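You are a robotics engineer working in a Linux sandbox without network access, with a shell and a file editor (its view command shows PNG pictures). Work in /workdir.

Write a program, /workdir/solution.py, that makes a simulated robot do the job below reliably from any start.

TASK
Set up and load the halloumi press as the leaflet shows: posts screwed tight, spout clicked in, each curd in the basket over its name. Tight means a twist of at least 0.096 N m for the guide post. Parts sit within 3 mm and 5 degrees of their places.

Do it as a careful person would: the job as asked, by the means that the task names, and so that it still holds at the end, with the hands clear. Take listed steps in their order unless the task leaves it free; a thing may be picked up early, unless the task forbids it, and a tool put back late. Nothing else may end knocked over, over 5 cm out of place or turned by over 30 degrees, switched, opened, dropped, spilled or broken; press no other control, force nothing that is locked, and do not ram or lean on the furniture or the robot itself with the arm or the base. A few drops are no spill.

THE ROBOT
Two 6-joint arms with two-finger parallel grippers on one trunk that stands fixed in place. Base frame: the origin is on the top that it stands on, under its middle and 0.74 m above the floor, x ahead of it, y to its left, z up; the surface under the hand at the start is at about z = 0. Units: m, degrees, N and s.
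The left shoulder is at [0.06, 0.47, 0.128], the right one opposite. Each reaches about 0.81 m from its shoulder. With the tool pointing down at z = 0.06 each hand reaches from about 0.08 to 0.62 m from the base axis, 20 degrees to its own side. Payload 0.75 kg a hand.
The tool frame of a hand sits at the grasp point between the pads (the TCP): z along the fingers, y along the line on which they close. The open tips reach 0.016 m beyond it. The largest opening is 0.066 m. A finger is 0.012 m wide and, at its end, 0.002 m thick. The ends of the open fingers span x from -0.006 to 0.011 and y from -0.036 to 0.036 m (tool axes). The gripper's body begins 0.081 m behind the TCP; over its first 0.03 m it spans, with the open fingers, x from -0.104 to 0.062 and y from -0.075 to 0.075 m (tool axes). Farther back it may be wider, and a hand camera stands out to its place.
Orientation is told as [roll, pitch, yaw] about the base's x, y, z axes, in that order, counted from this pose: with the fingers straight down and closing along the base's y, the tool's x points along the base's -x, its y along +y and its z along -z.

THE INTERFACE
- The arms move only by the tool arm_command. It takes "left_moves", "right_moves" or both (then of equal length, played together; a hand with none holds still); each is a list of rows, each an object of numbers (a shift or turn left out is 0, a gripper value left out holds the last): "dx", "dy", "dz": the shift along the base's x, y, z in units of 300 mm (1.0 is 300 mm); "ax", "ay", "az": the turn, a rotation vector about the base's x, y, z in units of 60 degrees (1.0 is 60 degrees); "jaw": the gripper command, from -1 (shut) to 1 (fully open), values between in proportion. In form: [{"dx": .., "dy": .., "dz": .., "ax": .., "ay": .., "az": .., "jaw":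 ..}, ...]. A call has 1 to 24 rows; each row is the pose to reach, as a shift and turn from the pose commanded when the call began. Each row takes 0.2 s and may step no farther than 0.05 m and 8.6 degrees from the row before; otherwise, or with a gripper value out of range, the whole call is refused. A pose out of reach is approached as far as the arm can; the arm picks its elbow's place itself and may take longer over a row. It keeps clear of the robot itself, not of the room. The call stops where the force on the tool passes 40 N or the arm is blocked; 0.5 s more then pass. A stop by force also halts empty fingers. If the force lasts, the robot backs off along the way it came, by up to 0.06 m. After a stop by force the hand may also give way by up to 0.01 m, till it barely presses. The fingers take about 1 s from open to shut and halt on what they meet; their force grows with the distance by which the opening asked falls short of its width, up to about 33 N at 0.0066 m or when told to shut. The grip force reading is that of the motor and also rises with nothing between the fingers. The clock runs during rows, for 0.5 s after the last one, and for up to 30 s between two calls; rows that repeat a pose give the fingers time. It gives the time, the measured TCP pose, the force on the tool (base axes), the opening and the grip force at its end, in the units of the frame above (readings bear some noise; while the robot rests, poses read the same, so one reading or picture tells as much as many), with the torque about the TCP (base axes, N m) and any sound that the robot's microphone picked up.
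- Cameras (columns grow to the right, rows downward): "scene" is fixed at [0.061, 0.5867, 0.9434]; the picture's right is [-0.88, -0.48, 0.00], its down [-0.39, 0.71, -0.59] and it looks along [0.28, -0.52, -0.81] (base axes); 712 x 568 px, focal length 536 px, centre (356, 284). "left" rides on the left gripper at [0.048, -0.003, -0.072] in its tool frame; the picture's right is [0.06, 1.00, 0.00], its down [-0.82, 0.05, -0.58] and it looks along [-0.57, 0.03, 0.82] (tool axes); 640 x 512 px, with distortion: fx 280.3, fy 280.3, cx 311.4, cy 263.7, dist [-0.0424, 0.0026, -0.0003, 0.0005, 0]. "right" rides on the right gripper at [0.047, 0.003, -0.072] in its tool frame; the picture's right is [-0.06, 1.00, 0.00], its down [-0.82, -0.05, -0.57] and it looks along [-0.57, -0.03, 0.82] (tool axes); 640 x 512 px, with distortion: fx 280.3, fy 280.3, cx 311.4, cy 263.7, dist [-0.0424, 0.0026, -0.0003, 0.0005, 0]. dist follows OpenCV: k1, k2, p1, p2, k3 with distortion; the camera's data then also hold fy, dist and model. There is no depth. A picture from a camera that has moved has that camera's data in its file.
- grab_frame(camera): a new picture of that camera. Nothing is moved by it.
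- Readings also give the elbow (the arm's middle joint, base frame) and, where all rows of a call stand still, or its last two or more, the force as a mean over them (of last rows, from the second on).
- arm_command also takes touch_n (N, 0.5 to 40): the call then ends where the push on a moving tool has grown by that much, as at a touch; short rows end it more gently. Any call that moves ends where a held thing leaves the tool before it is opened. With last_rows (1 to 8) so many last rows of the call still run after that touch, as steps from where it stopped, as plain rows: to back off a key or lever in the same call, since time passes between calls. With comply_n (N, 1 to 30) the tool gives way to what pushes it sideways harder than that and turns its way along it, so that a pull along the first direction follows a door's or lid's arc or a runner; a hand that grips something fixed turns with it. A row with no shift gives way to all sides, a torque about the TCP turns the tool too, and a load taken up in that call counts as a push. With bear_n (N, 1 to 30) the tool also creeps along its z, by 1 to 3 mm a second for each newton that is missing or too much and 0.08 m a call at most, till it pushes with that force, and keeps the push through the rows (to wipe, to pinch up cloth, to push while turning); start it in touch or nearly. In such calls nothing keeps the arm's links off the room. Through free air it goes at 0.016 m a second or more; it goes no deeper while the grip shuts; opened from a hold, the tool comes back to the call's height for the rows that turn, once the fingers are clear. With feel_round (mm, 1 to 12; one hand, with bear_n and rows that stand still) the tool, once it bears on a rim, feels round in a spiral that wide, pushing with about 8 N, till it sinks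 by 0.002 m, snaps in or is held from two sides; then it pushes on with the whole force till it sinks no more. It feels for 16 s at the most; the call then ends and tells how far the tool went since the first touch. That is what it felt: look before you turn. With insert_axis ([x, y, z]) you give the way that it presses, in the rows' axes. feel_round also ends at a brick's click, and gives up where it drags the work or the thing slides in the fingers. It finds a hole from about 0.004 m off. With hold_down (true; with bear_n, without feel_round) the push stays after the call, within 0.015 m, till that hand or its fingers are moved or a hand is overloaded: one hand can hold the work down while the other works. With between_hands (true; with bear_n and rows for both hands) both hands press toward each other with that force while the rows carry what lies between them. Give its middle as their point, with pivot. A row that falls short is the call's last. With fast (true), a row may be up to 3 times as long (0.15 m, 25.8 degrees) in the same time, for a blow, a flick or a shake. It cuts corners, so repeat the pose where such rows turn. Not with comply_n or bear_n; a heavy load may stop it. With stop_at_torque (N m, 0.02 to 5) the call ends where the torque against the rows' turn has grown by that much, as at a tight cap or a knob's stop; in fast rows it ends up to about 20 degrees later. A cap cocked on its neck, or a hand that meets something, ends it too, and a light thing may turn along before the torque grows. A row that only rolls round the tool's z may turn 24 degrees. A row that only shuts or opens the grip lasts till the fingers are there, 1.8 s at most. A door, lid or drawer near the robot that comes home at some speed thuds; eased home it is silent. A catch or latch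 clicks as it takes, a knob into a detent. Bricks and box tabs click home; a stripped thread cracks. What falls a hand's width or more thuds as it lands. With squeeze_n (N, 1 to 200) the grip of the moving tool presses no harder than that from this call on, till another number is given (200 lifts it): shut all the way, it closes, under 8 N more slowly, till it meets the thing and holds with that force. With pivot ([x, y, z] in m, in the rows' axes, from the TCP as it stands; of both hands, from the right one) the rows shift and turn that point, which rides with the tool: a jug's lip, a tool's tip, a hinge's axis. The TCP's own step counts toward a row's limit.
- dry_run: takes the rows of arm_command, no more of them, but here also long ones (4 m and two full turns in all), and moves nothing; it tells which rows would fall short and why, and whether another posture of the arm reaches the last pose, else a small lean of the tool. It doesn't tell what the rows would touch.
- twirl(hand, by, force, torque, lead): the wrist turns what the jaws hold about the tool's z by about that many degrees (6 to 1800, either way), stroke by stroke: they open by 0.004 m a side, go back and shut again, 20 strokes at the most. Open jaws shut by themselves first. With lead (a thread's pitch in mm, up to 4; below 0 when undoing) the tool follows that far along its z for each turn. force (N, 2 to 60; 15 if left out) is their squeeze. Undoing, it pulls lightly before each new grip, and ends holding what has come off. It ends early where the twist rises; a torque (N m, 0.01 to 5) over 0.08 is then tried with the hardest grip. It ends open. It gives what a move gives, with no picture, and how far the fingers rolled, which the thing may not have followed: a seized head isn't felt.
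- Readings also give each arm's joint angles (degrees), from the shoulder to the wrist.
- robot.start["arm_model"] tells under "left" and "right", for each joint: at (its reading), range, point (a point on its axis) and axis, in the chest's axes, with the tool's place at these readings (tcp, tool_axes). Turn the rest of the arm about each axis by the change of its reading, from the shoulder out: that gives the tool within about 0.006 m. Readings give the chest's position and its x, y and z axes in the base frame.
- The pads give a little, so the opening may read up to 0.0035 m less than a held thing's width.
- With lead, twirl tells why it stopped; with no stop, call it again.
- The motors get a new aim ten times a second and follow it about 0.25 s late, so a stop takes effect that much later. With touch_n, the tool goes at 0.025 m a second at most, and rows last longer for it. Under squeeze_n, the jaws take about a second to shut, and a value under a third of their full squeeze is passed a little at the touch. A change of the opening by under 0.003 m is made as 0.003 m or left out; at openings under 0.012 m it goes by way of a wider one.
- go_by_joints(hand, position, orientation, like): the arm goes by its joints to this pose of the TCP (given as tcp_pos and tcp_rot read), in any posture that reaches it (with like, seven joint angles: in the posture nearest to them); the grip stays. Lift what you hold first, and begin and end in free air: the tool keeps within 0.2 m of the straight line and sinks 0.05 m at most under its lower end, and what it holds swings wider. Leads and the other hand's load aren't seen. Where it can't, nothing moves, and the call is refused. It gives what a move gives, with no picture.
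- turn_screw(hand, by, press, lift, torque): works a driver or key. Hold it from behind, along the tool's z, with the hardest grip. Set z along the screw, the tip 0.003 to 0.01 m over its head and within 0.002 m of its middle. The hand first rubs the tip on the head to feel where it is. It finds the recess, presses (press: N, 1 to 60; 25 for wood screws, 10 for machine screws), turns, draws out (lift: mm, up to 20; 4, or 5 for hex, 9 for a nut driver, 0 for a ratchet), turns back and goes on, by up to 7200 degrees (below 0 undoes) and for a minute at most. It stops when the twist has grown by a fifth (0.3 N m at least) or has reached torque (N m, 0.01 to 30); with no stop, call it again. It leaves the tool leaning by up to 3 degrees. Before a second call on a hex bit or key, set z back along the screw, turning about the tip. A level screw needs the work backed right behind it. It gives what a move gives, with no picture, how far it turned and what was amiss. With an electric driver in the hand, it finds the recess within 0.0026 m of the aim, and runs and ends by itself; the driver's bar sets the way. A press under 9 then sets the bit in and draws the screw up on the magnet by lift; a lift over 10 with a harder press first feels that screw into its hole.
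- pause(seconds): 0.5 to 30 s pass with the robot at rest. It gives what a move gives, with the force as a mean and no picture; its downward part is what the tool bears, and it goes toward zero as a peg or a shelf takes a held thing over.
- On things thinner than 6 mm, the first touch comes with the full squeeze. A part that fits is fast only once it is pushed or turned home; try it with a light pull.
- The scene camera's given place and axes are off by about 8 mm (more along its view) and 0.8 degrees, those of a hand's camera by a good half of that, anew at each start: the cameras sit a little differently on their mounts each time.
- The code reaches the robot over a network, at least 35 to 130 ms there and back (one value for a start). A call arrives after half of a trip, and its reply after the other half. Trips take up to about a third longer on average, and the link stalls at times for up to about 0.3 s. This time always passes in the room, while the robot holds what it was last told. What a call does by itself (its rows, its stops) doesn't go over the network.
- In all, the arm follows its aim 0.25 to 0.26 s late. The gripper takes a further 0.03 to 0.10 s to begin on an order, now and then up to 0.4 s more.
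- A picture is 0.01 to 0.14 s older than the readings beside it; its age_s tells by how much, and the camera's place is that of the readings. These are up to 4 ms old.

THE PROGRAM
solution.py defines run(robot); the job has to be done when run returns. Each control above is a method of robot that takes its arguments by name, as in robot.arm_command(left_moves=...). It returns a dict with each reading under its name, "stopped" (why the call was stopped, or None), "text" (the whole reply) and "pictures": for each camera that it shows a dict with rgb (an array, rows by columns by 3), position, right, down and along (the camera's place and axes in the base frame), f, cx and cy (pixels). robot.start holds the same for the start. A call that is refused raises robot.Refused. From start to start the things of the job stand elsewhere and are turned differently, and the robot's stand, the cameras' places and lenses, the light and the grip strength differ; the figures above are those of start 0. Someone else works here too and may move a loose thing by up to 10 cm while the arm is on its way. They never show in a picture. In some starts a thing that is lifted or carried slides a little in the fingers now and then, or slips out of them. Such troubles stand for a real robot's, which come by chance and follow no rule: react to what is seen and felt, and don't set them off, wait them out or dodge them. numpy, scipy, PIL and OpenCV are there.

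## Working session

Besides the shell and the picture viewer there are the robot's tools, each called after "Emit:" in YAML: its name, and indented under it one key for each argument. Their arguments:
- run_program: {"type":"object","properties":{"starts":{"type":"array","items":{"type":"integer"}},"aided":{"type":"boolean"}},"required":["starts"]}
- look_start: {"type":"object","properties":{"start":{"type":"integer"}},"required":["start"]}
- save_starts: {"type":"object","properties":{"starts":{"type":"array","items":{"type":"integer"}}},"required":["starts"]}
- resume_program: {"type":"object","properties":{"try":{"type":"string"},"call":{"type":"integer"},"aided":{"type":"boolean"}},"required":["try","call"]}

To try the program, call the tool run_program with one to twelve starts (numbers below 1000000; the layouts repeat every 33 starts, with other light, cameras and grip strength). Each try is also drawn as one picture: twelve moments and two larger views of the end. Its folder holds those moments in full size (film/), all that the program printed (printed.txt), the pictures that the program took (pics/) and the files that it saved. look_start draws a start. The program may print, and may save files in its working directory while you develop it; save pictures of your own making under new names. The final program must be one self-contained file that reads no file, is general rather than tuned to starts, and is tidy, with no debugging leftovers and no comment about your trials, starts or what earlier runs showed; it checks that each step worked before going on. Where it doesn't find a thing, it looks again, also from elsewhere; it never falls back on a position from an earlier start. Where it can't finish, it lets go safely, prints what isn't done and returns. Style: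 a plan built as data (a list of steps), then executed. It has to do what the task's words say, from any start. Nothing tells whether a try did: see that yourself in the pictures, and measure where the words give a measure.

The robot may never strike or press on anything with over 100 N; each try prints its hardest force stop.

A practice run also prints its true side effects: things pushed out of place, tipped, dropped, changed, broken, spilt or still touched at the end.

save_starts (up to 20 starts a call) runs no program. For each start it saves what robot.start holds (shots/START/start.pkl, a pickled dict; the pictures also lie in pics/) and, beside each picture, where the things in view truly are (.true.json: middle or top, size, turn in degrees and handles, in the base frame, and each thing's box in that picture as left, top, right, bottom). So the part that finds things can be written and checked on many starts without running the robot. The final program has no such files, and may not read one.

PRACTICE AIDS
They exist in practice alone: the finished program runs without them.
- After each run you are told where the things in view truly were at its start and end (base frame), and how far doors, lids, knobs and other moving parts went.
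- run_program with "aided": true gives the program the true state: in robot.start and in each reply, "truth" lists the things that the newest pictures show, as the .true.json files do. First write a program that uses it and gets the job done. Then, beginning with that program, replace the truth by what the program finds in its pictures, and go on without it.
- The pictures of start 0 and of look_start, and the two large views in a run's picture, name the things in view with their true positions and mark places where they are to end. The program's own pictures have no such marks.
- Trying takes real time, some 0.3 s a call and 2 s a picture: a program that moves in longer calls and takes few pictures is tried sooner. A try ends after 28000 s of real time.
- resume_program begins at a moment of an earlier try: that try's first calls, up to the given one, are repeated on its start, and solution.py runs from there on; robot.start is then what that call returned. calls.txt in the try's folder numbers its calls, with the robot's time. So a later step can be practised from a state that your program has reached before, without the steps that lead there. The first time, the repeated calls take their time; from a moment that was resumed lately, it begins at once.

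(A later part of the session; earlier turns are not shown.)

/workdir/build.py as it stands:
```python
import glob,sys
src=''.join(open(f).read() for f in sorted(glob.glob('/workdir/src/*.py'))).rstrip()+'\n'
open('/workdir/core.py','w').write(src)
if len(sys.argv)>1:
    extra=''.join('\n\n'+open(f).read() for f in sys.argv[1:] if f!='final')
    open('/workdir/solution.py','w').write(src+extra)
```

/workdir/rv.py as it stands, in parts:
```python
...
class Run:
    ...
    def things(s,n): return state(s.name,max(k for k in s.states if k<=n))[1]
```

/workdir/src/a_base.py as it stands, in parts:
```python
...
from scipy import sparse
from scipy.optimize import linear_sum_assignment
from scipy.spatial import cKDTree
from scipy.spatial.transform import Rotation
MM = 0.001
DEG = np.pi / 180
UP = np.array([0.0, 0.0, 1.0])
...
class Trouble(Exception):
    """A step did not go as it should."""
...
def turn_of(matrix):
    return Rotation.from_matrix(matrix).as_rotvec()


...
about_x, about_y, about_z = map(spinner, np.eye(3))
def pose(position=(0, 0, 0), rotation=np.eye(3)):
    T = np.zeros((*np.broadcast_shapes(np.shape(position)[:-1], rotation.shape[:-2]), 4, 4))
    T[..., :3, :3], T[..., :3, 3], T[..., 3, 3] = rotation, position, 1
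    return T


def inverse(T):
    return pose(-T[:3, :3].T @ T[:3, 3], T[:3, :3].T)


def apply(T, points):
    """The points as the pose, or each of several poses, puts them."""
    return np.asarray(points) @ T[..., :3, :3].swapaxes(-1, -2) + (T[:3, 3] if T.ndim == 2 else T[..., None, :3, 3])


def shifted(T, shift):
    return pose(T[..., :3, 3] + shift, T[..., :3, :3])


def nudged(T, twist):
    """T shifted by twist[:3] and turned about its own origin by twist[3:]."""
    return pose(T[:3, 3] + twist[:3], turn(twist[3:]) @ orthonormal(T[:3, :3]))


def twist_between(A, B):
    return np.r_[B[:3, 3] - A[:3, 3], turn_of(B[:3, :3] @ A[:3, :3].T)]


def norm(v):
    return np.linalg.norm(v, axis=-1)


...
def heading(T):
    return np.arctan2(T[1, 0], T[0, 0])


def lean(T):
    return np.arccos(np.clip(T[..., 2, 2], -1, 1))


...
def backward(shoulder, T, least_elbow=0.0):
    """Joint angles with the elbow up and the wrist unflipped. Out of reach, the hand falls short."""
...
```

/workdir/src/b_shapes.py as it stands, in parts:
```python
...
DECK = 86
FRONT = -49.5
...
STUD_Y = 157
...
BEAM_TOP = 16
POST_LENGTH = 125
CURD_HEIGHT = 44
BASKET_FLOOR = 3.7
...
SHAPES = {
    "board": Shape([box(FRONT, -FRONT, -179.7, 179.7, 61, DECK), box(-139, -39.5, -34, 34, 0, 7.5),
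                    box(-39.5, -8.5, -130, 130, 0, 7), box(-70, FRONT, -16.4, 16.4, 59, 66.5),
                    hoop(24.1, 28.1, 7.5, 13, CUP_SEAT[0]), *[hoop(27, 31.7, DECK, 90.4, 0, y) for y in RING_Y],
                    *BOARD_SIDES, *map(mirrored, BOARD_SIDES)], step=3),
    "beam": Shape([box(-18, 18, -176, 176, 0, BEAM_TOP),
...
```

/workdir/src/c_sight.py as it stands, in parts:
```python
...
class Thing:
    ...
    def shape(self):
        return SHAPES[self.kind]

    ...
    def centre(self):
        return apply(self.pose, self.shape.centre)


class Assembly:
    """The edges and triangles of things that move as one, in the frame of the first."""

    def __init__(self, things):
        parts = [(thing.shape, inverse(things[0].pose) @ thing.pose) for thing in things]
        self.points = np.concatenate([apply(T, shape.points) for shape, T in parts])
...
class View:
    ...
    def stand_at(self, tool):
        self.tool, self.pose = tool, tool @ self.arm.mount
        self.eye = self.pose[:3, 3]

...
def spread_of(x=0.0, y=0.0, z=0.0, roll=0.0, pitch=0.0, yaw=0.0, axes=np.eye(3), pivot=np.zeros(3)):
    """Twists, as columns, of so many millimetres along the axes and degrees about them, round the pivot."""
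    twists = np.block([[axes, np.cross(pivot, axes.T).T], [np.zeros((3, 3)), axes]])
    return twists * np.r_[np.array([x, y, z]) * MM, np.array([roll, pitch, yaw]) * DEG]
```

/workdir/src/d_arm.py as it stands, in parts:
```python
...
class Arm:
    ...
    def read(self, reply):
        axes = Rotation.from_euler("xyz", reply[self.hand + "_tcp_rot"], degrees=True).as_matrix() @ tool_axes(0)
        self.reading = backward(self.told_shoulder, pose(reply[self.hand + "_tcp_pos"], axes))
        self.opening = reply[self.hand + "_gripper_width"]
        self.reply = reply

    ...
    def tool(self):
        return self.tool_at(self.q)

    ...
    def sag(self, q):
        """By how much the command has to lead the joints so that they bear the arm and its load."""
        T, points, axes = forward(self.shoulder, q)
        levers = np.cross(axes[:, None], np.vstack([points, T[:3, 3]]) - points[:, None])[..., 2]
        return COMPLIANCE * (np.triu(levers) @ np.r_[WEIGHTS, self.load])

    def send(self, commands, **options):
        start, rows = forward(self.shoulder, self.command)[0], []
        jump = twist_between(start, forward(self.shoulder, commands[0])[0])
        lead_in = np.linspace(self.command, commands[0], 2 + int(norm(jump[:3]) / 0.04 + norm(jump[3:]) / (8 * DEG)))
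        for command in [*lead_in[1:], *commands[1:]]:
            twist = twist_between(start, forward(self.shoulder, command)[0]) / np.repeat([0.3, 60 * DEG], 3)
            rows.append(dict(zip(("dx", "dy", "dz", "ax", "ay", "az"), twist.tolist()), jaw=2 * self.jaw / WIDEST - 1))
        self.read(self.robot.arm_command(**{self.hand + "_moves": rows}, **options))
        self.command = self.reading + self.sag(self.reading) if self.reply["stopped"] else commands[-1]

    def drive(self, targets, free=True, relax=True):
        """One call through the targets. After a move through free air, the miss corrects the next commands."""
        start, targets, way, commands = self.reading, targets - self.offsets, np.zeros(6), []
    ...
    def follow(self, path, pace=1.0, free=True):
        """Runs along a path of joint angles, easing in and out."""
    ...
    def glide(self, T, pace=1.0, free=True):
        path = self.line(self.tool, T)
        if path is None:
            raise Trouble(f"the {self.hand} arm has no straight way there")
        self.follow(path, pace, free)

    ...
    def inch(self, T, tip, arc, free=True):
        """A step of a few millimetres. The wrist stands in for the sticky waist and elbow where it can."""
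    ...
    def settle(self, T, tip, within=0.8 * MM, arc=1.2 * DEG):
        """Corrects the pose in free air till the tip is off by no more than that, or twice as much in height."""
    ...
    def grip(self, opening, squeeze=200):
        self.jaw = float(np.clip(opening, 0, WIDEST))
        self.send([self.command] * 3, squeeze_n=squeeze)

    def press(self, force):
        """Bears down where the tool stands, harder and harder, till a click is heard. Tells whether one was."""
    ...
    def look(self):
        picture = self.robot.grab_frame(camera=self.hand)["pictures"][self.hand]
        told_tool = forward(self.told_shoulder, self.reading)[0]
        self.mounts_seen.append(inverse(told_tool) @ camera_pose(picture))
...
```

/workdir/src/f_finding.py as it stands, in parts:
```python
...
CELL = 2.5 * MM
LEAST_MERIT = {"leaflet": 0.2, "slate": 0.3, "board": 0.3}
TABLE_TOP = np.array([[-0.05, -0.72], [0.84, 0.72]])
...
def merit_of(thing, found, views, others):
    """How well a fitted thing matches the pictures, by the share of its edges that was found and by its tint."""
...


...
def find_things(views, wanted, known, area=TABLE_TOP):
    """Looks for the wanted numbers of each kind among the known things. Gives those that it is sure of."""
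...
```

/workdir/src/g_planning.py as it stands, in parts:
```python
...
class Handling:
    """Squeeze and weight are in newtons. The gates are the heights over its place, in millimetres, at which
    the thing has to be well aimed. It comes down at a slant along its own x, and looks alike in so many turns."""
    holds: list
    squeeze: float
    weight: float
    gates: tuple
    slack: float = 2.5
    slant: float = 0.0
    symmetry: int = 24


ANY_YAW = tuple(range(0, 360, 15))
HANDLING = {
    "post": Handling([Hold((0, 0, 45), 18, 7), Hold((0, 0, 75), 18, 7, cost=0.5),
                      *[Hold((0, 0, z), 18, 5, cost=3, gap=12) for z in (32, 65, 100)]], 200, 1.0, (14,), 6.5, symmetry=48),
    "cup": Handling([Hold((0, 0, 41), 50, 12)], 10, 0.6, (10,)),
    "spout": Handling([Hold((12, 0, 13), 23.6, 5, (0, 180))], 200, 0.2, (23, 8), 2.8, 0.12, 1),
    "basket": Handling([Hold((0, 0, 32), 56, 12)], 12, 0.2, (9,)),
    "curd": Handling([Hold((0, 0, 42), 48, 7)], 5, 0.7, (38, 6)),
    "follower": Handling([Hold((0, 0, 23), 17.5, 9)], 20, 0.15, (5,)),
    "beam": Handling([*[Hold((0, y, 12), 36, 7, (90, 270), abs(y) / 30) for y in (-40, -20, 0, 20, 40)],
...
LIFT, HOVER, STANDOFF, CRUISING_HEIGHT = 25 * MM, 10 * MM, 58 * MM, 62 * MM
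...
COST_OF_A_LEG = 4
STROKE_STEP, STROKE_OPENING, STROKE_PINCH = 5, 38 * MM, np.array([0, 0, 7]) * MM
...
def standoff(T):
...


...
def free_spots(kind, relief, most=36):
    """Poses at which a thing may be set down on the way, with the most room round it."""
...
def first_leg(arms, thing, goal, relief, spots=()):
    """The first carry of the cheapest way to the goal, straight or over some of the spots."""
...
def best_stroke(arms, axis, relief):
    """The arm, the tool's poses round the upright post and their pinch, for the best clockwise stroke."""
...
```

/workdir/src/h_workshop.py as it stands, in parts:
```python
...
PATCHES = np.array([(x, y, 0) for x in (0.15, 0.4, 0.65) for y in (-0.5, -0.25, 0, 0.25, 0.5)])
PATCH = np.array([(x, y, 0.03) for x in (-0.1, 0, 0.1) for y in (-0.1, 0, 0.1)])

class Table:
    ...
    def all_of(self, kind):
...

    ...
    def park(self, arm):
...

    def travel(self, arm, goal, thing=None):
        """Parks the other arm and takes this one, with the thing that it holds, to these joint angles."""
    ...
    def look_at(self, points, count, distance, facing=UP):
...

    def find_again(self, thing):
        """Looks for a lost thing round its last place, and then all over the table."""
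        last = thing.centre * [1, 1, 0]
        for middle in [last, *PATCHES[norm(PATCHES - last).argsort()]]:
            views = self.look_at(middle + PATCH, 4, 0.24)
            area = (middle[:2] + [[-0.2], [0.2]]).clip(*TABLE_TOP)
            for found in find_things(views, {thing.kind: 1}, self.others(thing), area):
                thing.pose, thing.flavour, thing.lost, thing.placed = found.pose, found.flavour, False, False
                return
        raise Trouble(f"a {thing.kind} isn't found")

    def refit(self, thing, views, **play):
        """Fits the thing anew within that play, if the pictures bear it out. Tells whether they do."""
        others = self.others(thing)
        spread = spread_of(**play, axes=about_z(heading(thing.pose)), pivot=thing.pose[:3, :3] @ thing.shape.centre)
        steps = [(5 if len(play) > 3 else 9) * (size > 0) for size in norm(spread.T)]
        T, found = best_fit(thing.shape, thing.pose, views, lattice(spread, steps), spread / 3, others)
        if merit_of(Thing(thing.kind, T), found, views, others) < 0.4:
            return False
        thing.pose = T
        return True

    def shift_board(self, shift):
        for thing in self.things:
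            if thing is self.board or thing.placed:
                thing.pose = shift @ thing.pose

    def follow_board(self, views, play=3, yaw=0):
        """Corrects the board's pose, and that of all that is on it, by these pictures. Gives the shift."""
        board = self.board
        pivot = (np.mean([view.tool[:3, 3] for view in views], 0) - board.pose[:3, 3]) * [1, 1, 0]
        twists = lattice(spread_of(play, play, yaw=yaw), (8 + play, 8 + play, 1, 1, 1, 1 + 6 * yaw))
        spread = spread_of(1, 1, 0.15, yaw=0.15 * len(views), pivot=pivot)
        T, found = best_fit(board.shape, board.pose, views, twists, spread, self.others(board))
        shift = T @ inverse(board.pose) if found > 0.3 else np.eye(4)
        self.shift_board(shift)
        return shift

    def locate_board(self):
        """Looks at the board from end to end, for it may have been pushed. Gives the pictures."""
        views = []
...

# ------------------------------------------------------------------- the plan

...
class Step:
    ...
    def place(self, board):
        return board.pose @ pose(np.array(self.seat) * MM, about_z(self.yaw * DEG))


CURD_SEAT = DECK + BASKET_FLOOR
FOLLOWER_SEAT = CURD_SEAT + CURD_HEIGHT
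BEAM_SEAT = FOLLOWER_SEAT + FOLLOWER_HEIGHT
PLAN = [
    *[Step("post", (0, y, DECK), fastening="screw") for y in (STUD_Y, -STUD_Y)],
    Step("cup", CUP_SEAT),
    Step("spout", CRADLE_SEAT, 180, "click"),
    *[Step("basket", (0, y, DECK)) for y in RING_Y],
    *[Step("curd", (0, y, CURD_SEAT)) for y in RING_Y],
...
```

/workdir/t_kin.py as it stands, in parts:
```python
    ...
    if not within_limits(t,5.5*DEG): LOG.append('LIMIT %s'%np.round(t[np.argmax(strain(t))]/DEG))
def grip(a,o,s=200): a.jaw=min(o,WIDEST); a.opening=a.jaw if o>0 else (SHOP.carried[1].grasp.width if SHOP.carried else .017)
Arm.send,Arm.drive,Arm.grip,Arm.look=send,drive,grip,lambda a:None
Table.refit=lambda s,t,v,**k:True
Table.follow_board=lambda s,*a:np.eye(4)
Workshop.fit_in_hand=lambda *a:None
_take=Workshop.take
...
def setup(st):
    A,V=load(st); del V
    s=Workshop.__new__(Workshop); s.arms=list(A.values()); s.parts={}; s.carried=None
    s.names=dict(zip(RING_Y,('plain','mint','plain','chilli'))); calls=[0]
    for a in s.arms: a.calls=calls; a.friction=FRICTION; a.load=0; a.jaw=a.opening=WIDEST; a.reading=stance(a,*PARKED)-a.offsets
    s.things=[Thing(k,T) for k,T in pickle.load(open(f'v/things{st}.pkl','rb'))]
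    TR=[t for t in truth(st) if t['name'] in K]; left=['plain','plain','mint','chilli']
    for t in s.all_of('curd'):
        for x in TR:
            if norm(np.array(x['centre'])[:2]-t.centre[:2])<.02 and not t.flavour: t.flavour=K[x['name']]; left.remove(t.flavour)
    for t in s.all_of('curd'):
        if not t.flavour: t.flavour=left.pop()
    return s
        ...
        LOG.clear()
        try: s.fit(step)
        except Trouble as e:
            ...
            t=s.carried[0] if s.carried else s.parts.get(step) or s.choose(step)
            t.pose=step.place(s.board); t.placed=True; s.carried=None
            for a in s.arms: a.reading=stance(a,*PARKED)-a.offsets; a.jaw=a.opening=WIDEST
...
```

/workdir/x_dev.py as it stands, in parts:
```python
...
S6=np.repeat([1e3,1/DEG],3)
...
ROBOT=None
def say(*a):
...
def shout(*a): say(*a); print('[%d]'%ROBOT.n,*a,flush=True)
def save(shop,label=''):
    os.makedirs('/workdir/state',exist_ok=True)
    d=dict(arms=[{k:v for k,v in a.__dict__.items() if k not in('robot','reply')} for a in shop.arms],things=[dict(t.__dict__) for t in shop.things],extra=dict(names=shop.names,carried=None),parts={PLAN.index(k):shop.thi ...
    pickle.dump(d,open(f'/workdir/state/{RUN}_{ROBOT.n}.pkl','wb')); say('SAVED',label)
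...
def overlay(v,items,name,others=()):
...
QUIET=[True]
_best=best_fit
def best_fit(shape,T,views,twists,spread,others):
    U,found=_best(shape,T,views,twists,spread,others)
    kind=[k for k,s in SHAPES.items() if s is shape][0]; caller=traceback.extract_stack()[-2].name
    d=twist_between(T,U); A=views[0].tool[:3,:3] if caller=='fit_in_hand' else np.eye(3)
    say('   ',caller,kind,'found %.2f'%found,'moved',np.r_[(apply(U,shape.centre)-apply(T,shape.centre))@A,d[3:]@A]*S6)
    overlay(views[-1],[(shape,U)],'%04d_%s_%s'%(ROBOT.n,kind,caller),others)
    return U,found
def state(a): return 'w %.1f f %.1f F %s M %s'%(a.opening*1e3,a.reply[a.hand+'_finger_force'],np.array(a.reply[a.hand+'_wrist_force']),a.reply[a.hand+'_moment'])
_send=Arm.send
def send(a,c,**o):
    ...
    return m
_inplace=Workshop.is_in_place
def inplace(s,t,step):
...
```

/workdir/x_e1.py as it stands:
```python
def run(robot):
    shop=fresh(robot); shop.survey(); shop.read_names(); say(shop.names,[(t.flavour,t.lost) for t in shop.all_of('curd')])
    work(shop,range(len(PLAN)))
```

```bash
cd /workdir; python3 - <<'E'
p='src/f_finding.py'; s=open(p).read()
s=s.replace('''LEAST_MERIT = {"leaflet": 0.2, "slate": 0.3, "board": 0.3}''','''LEAST_MERIT = {"leaflet": 0.2, "slate": 0.3, "board": 0.3, "spout": 0.65}''')
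open(p,'w').write(s)

p='src/a_base.py'; s=open(p).read()
s=s.replace("from scipy.optimize import linear_sum_assignment\n","")
open(p,'w').write(s)

p='src/d_arm.py'; s=open(p).read()
s=s.replace('''        self.read(self.robot.arm_command(**{self.hand + "_moves": rows}, **options))
''','''        try:
            self.read(self.robot.arm_command(**{self.hand + "_moves": rows}, **options))
        except self.robot.Refused as refusal:
            raise Trouble(f"a move of the {self.hand} arm was refused: {refusal}")
''')
open(p,'w').write(s)

p='src/g_planning.py'; s=open(p).read()
s=s.replace('''    the thing has to be well aimed. It comes down at a slant along its own x, and looks alike in so many turns."""''',
'''    the thing has to be well aimed, and it may come to rest by the slack above its place. It comes down at a slant
    along its own x, and looks alike in so many turns. Where its place doesn't guide it, the hand has to centre it."""''')
s=s.replace('''    symmetry: int = 24
''','''    symmetry: int = 24
    guided: bool = True
''')
s=s.replace('''12, 0.2, (9,)),''','''12, 0.2, (9,), guided=False),''').replace('''5, 0.7, (38, 6)),''','''4, 0.7, (38,), guided=False),''').replace('''20, 0.15, (5,)),''','''20, 0.15, (5,), guided=False),''')
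open(p,'w').write(s)

p='src/h_workshop.py'; s=open(p).read()
a=s.index("    def find_again("); b=s.index("# ------------------------------------------------------------------- the plan")
s=s[:a]+'''    def find_again(self, thing):
        """Looks for a lost thing at its last place, then round it, and then all over the table."""
        views = self.look_at(apply(thing.pose, thing.shape.skin[::40]), 2, 0.18)
        thing.lost = not self.refit(thing, views, 0.65, x=12, y=12, z=3, yaw=8 * thing.turns)
        last = thing.centre * [1, 1, 0]
        for middle in [last, *PATCHES[norm(PATCHES - last).argsort()]]:
            if not thing.lost:
                return
            views = self.look_at(middle + PATCH, 4, 0.24)
            area = (middle[:2] + [[-0.2], [0.2]]).clip(*TABLE_TOP)
            for found in find_things(views, {thing.kind: 1}, self.others(thing), area):
                thing.pose, thing.flavour = found.pose, thing.flavour or found.flavour
                thing.lost = thing.placed = False
        if thing.lost:
            raise Trouble(f"a {thing.kind} isn't found")

    def refit(self, thing, views, least=0.5, **play):
        """Fits the thing anew within that play, if it then has at least that merit. Tells whether it has."""
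        others = self.others(thing)
        frame = dict(axes=about_z(heading(thing.pose)), pivot=thing.pose[:3, :3] @ thing.shape.centre)
        doubt = {name: min(size, FIT_DOUBT[name]) for name, size in play.items()}
        T, found = best_fit(thing.shape, thing.pose, views, spread_of(**play, **frame), spread_of(**doubt, **frame), others)
        if merit_of(Thing(thing.kind, T), found, views, others) < least:
            return False
        thing.pose = T
        return True

    def board_shift(self, views, without=None, **play):
        """How far from its known pose these pictures show the board, with the parts on it."""
        board, play = self.board, play or dict(x=5, y=5, z=3)
        parts = [board] + [thing for thing in self.others(without) if thing.placed]
        pivot = np.mean([view.tool[:3, 3] for view in views], 0) - board.pose[:3, 3]
        T, found = best_fit(Assembly(parts), board.pose, views, spread_of(**play, pivot=pivot),
                            spread_of(1.5, 1.5, 1.5, 0.1, 0.1, 0.3, pivot=pivot),
                            [thing for thing in self.others(None) if thing not in parts])
        if found < 0.45:
            raise Trouble("the board isn't where it was")
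        return T @ inverse(board.pose)

    def move_board(self, shift):
        """Moves the board's pose, and those of the parts on it, by as much of the shift as lies along the table."""
        T = shift @ self.board.pose
        shift = pose(T[:3, 3] * [1, 1, 0], about_z(heading(T))) @ inverse(self.board.pose)
        for thing in self.things:
            if thing is self.board or thing.placed:
                thing.pose = shift @ thing.pose

    def locate_board(self):
        """Looks at the board from end to end, for it may have been pushed; in need, from farther off."""
        views = []
        for y in (STUD_Y, -STUD_Y):
            points = np.array([(x, y * share, DECK + 5) for x in (FRONT, -FRONT) for share in (0, 0.5, 1.1)]) * MM
            views += self.look_at(apply(self.board.pose, points), 1, 0.2)
        try:
            self.move_board(self.board_shift(views, x=20, y=20, yaw=6))
        except Trouble:
            views += self.look_at(self.board.centre + PATCH, 4, 0.3)
            for found in find_things(views, {"board": 1}, []):
                self.move_board(found.pose @ inverse(self.board.pose))
        self.move_board(self.board_shift(views, x=3, y=3, z=2, yaw=1))


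# ------------------------------------------------------------------- handling

DODGES = np.array([(0, 0, 0), (0, 0, 0), (0, 1, 0), (0, -1, 0), (1.5, 0, 0), (-1.5, 0, 0)]) * MM
TIGHT = 0.096
MOST_TURNING = 9 * 360
HARDEST_PRESS = 50
PLACE_SHIFTS, PLACE_TURN = np.array([1.9, 2.1, 2.3, 2.5, 2.7, 3, 3, 3]) * MM, 4.5 * DEG


class Workshop(Table):
    """What the hands do with the things."""

    def __init__(self, robot):
        super().__init__(robot)
        self.parts, self.busy, self.carried = {}, None, None

    def fit_in_hand(self, arm, thing, grasp, view):
        """Finds how the thing lies in the fingers, where it may have slid. Tells whether it is seen there."""
        frame = dict(axes=arm.tool[:3, :3], pivot=apply(arm.tool, grasp.pinch) - thing.pose[:3, 3])
        for slide, swing in ((4, 10), (14, 30)):
            T, found = best_fit(thing.shape, thing.pose, [view], spread_of(x=slide, z=slide, pitch=swing, **frame),
                                spread_of(1, 0.4, 1, 0.5, 1, 0.5, **frame), self.others(thing))
            if found > 0.55 and arm.holding:
                thing.pose = T
                return True
        return False

    def sight(self, arm, thing):
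        """Checks from where the hand is that the thing is still there, and corrects its pose."""
        thing.lost = not self.refit(thing, [arm.look()], x=5, y=5, z=3, yaw=4 * thing.turns)
        if thing.lost:
            raise Trouble(f"the {thing.kind} isn't where it was")
        return thing.pose

    def approach(self, arm, T, opening):
        self.travel(arm, backward(arm.shoulder, standoff(T)))
        arm.grip(opening)

    def close_on(self, arm, thing, width):
        arm.grip(0, HANDLING[thing.kind].squeeze)
        thing.lost = not -3.5 * MM < arm.opening - width < 2 * MM
        if thing.lost:
            raise Trouble(f"the fingers didn't close on the {thing.kind}")

    def take(self, thing, leg):
        arm, grasp, handling = leg.arm, leg.grasp, HANDLING[thing.kind]
        self.approach(arm, thing.pose @ grasp.tool, grasp.opening)
        T = self.sight(arm, thing) @ grasp.tool
        near = nudged(T, 0.42 * twist_between(T, standoff(T)))
        self.busy = arm, grasp.opening
        arm.glide(near, 0.5)
        arm.settle(near, grasp.pinch)
        T = self.sight(arm, thing) @ grasp.tool
        arm.glide(shifted(T, 1.5 * MM * UP), 0.25)
        arm.settle(T, grasp.pinch, MM)
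        self.close_on(arm, thing, grasp.width)
        held = inverse(arm.tool) @ thing.pose
        held[1, 3] -= apply(held @ grasp.tool, grasp.pinch)[1]
        rise = handling.gates[0] * MM + HOVER if thing.placed else LIFT
        self.carried = thing, replace(leg, target=leg.target if thing.placed else thing.pose, final=thing.placed)
        arm.load, thing.placed = handling.weight, False
        arm.glide(shifted(arm.tool, rise * UP), 0.3)
        thing.pose = arm.tool @ held
        if not self.fit_in_hand(arm, thing, grasp, arm.look()):
            raise Trouble(f"the {thing.kind} isn't seen in the fingers")

    def lower(self, arm, seat, way, foot, end, arc):
        """Lowers the tool in small steps till it is so far above the seat, or is held up. Gives its height."""
        height = aim = -arm.miss(seat, foot)[2]
        while height > end + 0.7 * MM:
            aim = max(aim - 4 * MM, end) if aim > end else aim - 2 * MM
            arm.inch(shifted(seat, aim * way), foot, arc, free=False)
            before, height = height, -arm.miss(seat, foot)[2]
            if height - aim > (4.5 if before - height < 0.8 * MM else 8) * MM:
                break
        return height

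    def aim(self, thing, leg):
        """Looks at the held thing and the board at once. Gives the target as this arm has to take it."""
        view = leg.arm.look()
        seen = self.fit_in_hand(leg.arm, thing, leg.grasp, view)
        if leg.final and not seen:
            raise Trouble(f"the {thing.kind} isn't seen in the fingers")
        return self.board_shift([view]) @ leg.target if leg.final else leg.target

    def descend(self, thing, leg, target, gates, way):
        """Takes the held thing down through the gates to the target. Tells whether it got there."""
        arm, handling = leg.arm, HANDLING[thing.kind]
        held, arc = inverse(arm.tool) @ thing.pose, min(1.2 * DEG, 1.2 * MM / thing.shape.radius)
        seat, foot, slack = target @ inverse(held), held[:3, 3], (handling.slack if leg.final else 12) * MM
        for gate, end in zip(gates, [*gates[1:], 0]):
            arm.settle(shifted(seat, gate * way), foot, 0.6 * MM, arc)
            height = self.lower(arm, seat, way, foot, end, arc)
            if height > end + slack:
                arm.glide(shifted(seat, (gates[0] + HOVER) * way), 0.25)
                break
        else:
            if leg.final and not handling.guided:
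                arm.settle(shifted(seat, (max(height, 0) + 0.5 * MM) * way), foot, 0.7 * MM, arc)
        thing.pose = arm.tool @ held
        return height <= end + slack

    def bring(self, thing, leg):
        """Carries the thing to its target and lowers it there; where it is held up, a little to one side."""
        handling = HANDLING[thing.kind]
        gates, way = np.array(handling.gates if leg.final else [6]) * MM, UP + handling.slant * leg.target[:3, 0]
        hover = shifted(leg.target, (gates[0] + HOVER) * way) @ inverse(thing.pose) @ leg.arm.tool
        self.travel(leg.arm, backward(leg.arm.shoulder, hover), thing)
        if not any(self.descend(thing, leg, self.aim(thing, leg) @ pose(aside), gates, way) for aside in DODGES):
            raise Trouble(f"the {thing.kind} doesn't go down into its place")

    def let_go(self):
        arm, opening = self.busy
        arm.load, self.carried = 0.0, None
        arm.send([arm.reading + arm.sag(arm.reading)] * 2)
        arm.grip(opening)
        self.busy = None
        arm.glide(standoff(arm.tool), 0.3)

    def rehearse(self, arm, post, stroke, stretches):
        """Makes the stroke with open fingers. Gives it so corrected that the post keeps its place
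        between them, and for each stretch the twist that is no more than the joints' friction."""
        arm.settle(shifted(stroke[0], self.sight(arm, post)[:3, 3]), STROKE_PINCH)
        seen, idle = [self.sight(arm, post)[:3, 3]], []
        path = backward(arm.shoulder, shifted(stroke, seen[0]))
        for stretch in stretches:
            arm.drive(path[stretch], relax=False)
            idle.append(arm.twist)
            seen.append(self.sight(arm, post)[:3, 3])
        arm.follow(path[::-1])
        drift = np.polynomial.polynomial.polyfit([0] + [stretch[-1] for stretch in stretches], seen, 2)
        drift = np.polynomial.polynomial.polyval(np.arange(len(stroke)), drift).T
        return shifted(stroke, drift - drift[0]), idle

    def screw(self, post):
        """Turns the post on its stud, stroke by stroke, till it keeps resisting with more than the twist that is asked."""
        arm, stroke = best_stroke(self.arms, pose(post.pose[:3, 3]), self.relief(post))
        sweep, resisted = (len(stroke) - 1) * STROKE_STEP, []
        stretches = np.array_split(np.arange(1, len(stroke)), max(round(sweep / 35), 2))
        self.approach(arm, shifted(stroke[0], post.pose[:3, 3]), STROKE_OPENING)
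        self.busy = arm, STROKE_OPENING
        stroke, idle = self.rehearse(arm, post, stroke, stretches)
        for _ in range(MOST_TURNING // sweep):
            tools = shifted(stroke, self.sight(arm, post)[:3, 3])
            path = backward(arm.shoulder, tools)
            arm.settle(tools[0], STROKE_PINCH)
            self.close_on(arm, post, POST_WIDTH * MM)
            for stretch, friction in zip(stretches, idle):
                arm.drive(path[stretch], free=False, relax=False)
                resisted.append(arm.twist - friction > TIGHT)
                if sum(resisted[-4:]) >= 3:
                    return self.let_go()
            arm.grip(STROKE_OPENING)
            arm.follow(path[::-1])
        raise Trouble("the post doesn't get tight")

    def check(self, step, tolerance):
        """Measures the step's part against the board in pictures from two sides."""
        thing = self.parts[step]
        views = self.look_at(apply(step.place(self.board), thing.shape.skin[::40]), 2, 0.16)
        self.move_board(self.board_shift(views, thing))
        thing.pose = step.place(self.board)
        for view in views:
            view.stand_at(inverse(self.board_shift([view], thing)) @ view.tool)
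        thing.lost = not self.refit(thing, views, x=4, y=4, z=4, roll=5, pitch=5, yaw=2 * thing.turns)
        if thing.lost or not step.is_met_by(thing, self.board, tolerance):
            raise Trouble(f"the {thing.kind} doesn't sit in its place")

    def choose(self, step):
        """The part that suits the step and is the easiest to bring."""
        flavour = self.names[step.seat[1]] if step.kind == "curd" else ""
        loose = [thing for thing in self.all_of(step.kind) if thing not in self.parts.values() and thing.flavour == flavour]
        if not loose:
            raise Trouble(f"no {flavour} {step.kind} is left")
        goal = step.place(self.board)
        return min(loose, key=lambda thing: (first_leg(self.arms, thing, goal, self.relief(thing)).cost,
                                             abs(thing.centre[1])))

    def plan_leg(self, thing, goal):
        relief = self.relief(thing)
        leg = first_leg(self.arms, thing, goal, relief)
        return leg if leg.cost < 3 * COST_OF_A_LEG else first_leg(self.arms, thing, goal, relief, free_spots(thing.kind, relief))

    def place(self, step):
        """Takes the step's part to its place, by way of other spots where no one grasp serves."""
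        thing = self.parts[step]
        for _ in range(4):
            leg = self.plan_leg(thing, step.place(self.board))
            if leg.arm is None:
                break
            self.take(thing, leg)
            self.bring(thing, leg)
            if leg.final and step.fastening == "click" and not leg.arm.press(HARDEST_PRESS):
                raise Trouble(f"the {thing.kind} doesn't click in")
            thing.placed = leg.final
            self.let_go()
            if leg.final:
                return
        raise Trouble(f"no hand can bring the {thing.kind} to its place")

    def fit(self, step, tolerance):
        """Places the step's part unless it is there already, fastens it and checks it."""
        for thing in self.things:
            if thing.lost:
                self.find_again(thing)
        thing = self.parts[step] = self.parts.get(step) or self.choose(step)
        if not (thing.placed and (step.fastening or step.is_met_by(thing, self.board, tolerance))):
            self.place(step)
        if step.fastening == "screw":
            try:
                self.screw(thing)
            finally:
                walk, thing.pose = (thing.pose - step.place(self.board))[:3, 3], step.place(self.board)
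                self.move_board(pose(walk))
            self.locate_board()
        self.check(step, tolerance)

    def free_hands(self):
        """Sets down what is held where it was taken, and draws the hand back."""
        if self.carried:
            thing, leg = self.carried
            if leg.arm.holding:
                self.bring(thing, leg)
                thing.placed = leg.final
            else:
                thing.pose, thing.lost = pose(leg.arm.tool[:3, 3] * [1, 1, 0]), True
        if self.busy:
            self.let_go()

    def complete(self, step):
        """Does the step. After trouble it frees the hands, looks at the board anew and tries again."""
        for attempt, tolerance in enumerate(PLACE_SHIFTS, 1):
            try:
                if attempt > 1:
                    self.free_hands()
                    self.locate_board()
                return self.fit(step, tolerance)
            except Trouble:
                if attempt == len(PLACE_SHIFTS):
                    raise


'''+s[b:]
s=s.replace('''about_z(self.yaw * DEG))
''','''about_z(self.yaw * DEG))

    def is_met_by(self, thing, board, tolerance):
        miss = inverse(self.place(board)) @ thing.pose
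        shift = apply(miss, thing.shape.centre) - thing.shape.centre
        turned = max(lean(miss), np.arcsin(abs(miss[1, 0])) * thing.turns)
        return norm(shift * [1, 1, 0.7]) < tolerance and turned < PLACE_TURN
''')
s=s.replace('''PATCH = np.array''','''FIT_DOUBT = dict(x=1.5, y=1.5, z=1.5, roll=0.5, pitch=0.5, yaw=1.5)
PATCH = np.array''')
open(p,'w').write(s)

p='src/c_sight.py'; s=open(p).read()
s=s.replace('''        return apply(self.pose, self.shape.centre)

''','''        return apply(self.pose, self.shape.centre)

    @property
    def turns(self):
        """Whether a turn about the upright changes its look."""
        return self.kind in ("beam", "spout") or lean(self.pose) % np.pi > 45 * DEG

''',1)
open(p,'w').write(s)
p='src/b_shapes.py'; s=open(p).read()
s=s.replace("POST_LENGTH = 125\n","POST_LENGTH, POST_WIDTH = 125, 18\n")
open(p,'w').write(s)
E
python3 - <<'E'
p='/workdir/x_dev.py'; s=open(p).read()
s=s.replace("extra=dict(names=shop.names,carried=None)","extra=dict(names=shop.names,carried=None,busy=None)")
a=s.index("_best=best_fit"); b=s.index("def state(a)")
s=s[:a]+'''_best=best_fit
def best_fit(shape,T,views,twists,spread,others):
    U,found=_best(shape,T,views,twists,spread,others)
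    kind=([k for k,s in SHAPES.items() if s is shape]+['board'])[0]; st=traceback.extract_stack(); caller=st[-2].name if st[-2].name!='refit' and kind!='board' else st[-3].name if st[-3].name!='board_shift' else st[-4].name
    d=twist_between(T,U); A=views[0].tool[:3,:3] if caller=='fit_in_hand' else np.eye(3)
    c=shape.centre if kind!='board' else apply(inverse(T),np.mean([v.tool[:3,3] for v in views],0))
    say('   ',caller,kind,'found %.2f'%found,'moved',np.r_[(apply(U,c)-apply(T,c))@A,d[3:]@A]*S6)
    for i,v in enumerate(views[-2:]): overlay(v,[(shape,U)],'%04d_%s_%s%s'%(ROBOT.n,kind,caller,'_%d'%i if len(views)>1 else v.arm.hand[0]*(caller=='check')),others)
    return U,found
'''+s[b:]
a=s.index("_inplace=")
s=s[:a]+'''_check=Workshop.check
def check(s,step,tol):
    try: _check(s,step,tol)
    finally:
        t=s.parts[step]; m=inverse(step.place(s.board))@t.pose
        say('    PLACE',t.kind,np.r_[apply(m,t.shape.centre)-t.shape.centre,turn_of(m[:3,:3])]*S6,'board',s.board.pose[:2,3]*1e3,'%.2f'%(heading(s.board.pose)/DEG))
Workshop.check=check
_fit=Workshop.fit
def fit(s,step,tol):
    try: _fit(s,step,tol)
    except Trouble as e: shout('TROUBLE step',PLAN.index(step),e); raise
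Workshop.fit=fit
for _n in ('free_hands','locate_board','find_again'):
    def _w(s,*a,_f=getattr(Workshop,_n),_n=_n):
        say('  --',_n,*[t.kind for t in a])
        try: _f(s,*a)
        except Trouble as e: shout('  FAILED',_n,e); raise
    setattr(Workshop,_n,_w)
def work(shop,steps):
    for i in steps:
        step=PLAN[i]; say('=== STEP',i,step.kind,'friction',*[np.round(a.friction/DEG,2).tolist() for a in shop.arms]); shop.at=i; save(shop)
        try: shop.complete(step)
        except Trouble as e: shout('GIVEN UP',i,e); return
    save(shop)
    for a in shop.arms: shop.park(a)
    shout('DONE')
'''
open(p,'w').write(s)
p='/workdir/t_kin.py'; s=open(p).read()
s=s.replace("a.opening=a.jaw if o>0 else (SHOP.carried[1].grasp.width if SHOP.carried else .017)","a.opening=a.jaw if o>0 else .017")
s=s.replace("Table.refit=lambda s,t,v,**k:True\nTable.follow_board=lambda s,*a:np.eye(4)\nWorkshop.fit_in_hand=lambda *a:None","Table.refit=lambda s,t,v,*a,**k:True\nTable.board_shift=lambda s,*a,**k:np.eye(4)\nWorkshop.fit_in_hand=lambda *a:True\nWorkshop.close_on=lambda s,a,t,w:(a.grip(0),setattr(a,'opening',w))")
s=s.replace("lambda a:None\n","lambda a:types.SimpleNamespace(stand_at=lambda T:0,tool=np.eye(4))\n").replace("s.carried=None\n    s.names","s.carried=s.busy=None\n    s.names").replace("s.fit(step)","s.fit(step,.002)").replace("t.placed=True; s.carried=None","t.placed=True; s.carried=s.busy=None")
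open(p,'w').write(s)
E
python3 build.py x_dev.py x_e1.py && (OMP_NUM_THREADS=1 python3 t_kin.py 3 & OMP_NUM_THREADS=1 python3 t_kin.py 21; wait)
```

```text
21 33s [635] post:R27/66(9)screwL40/120 post:R17/78(9)screwR0/240 spou:L0/0(11)>[0.15 0.13]>R24/24(6) bask:L40/40(15)>[0.07 -0.15]>R16/16(8) beam:R32/32(9)
3 52s [590] post:R35/60(7)screwL40/120 post:R14/14(13)>[0.20 0.04]>R40/54(7)screwR0/240 spou:R16/16(5) bask:L48/48(13)>[0.28 0.06]>R24/24(5) beam:R16/16(7)
```

```bash
cd /workdir; python3 - <<'E'
p='src/h_workshop.py'; s=open(p).read()
old='''        self.carried = thing, replace(leg, target=leg.target if thing.placed else thing.pose, final=thing.placed)
'''
new='''        self.carried = thing, leg if thing.placed else replace(leg, target=thing.pose, final=False)
'''
assert old in s
s=s.replace(old,new); open(p,'w').write(s)
E
python3 build.py x_dev.py x_e1.py && OMP_NUM_THREADS=1 python3 t_kin.py 0; grep -n "follow_board\|lattice(" solution.py x_dev.py | head
```

```text
0 31s [591] post:R39/54(7)screwL0/240 post:R40/54(8)screwR0/240 spou:R8/8(8) beam:R16/16(8)
solution.py:438:def lattice(play, radius, most=6000):
solution.py:449:    twists, step = lattice(play, 0.6 * shape.radius)
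```

```bash
cd /workdir && wc -l src/*.py x_dev.py x_e1.py && ls runs | tail -12
```

```text
  142 src/a_base.py
  131 src/b_shapes.py
  236 src/c_sight.py
  170 src/d_arm.py
  114 src/e_calibration.py
  215 src/f_finding.py
  288 src/g_planning.py
  434 src/h_workshop.py
  129 x_dev.py
    3 x_e1.py
 1862 total
025_start4
025_start6
025_start8
026_start0
026_start1
026_start21
026_start3
027_start0
027_start1
027_start2
027_start21
027_start3
```

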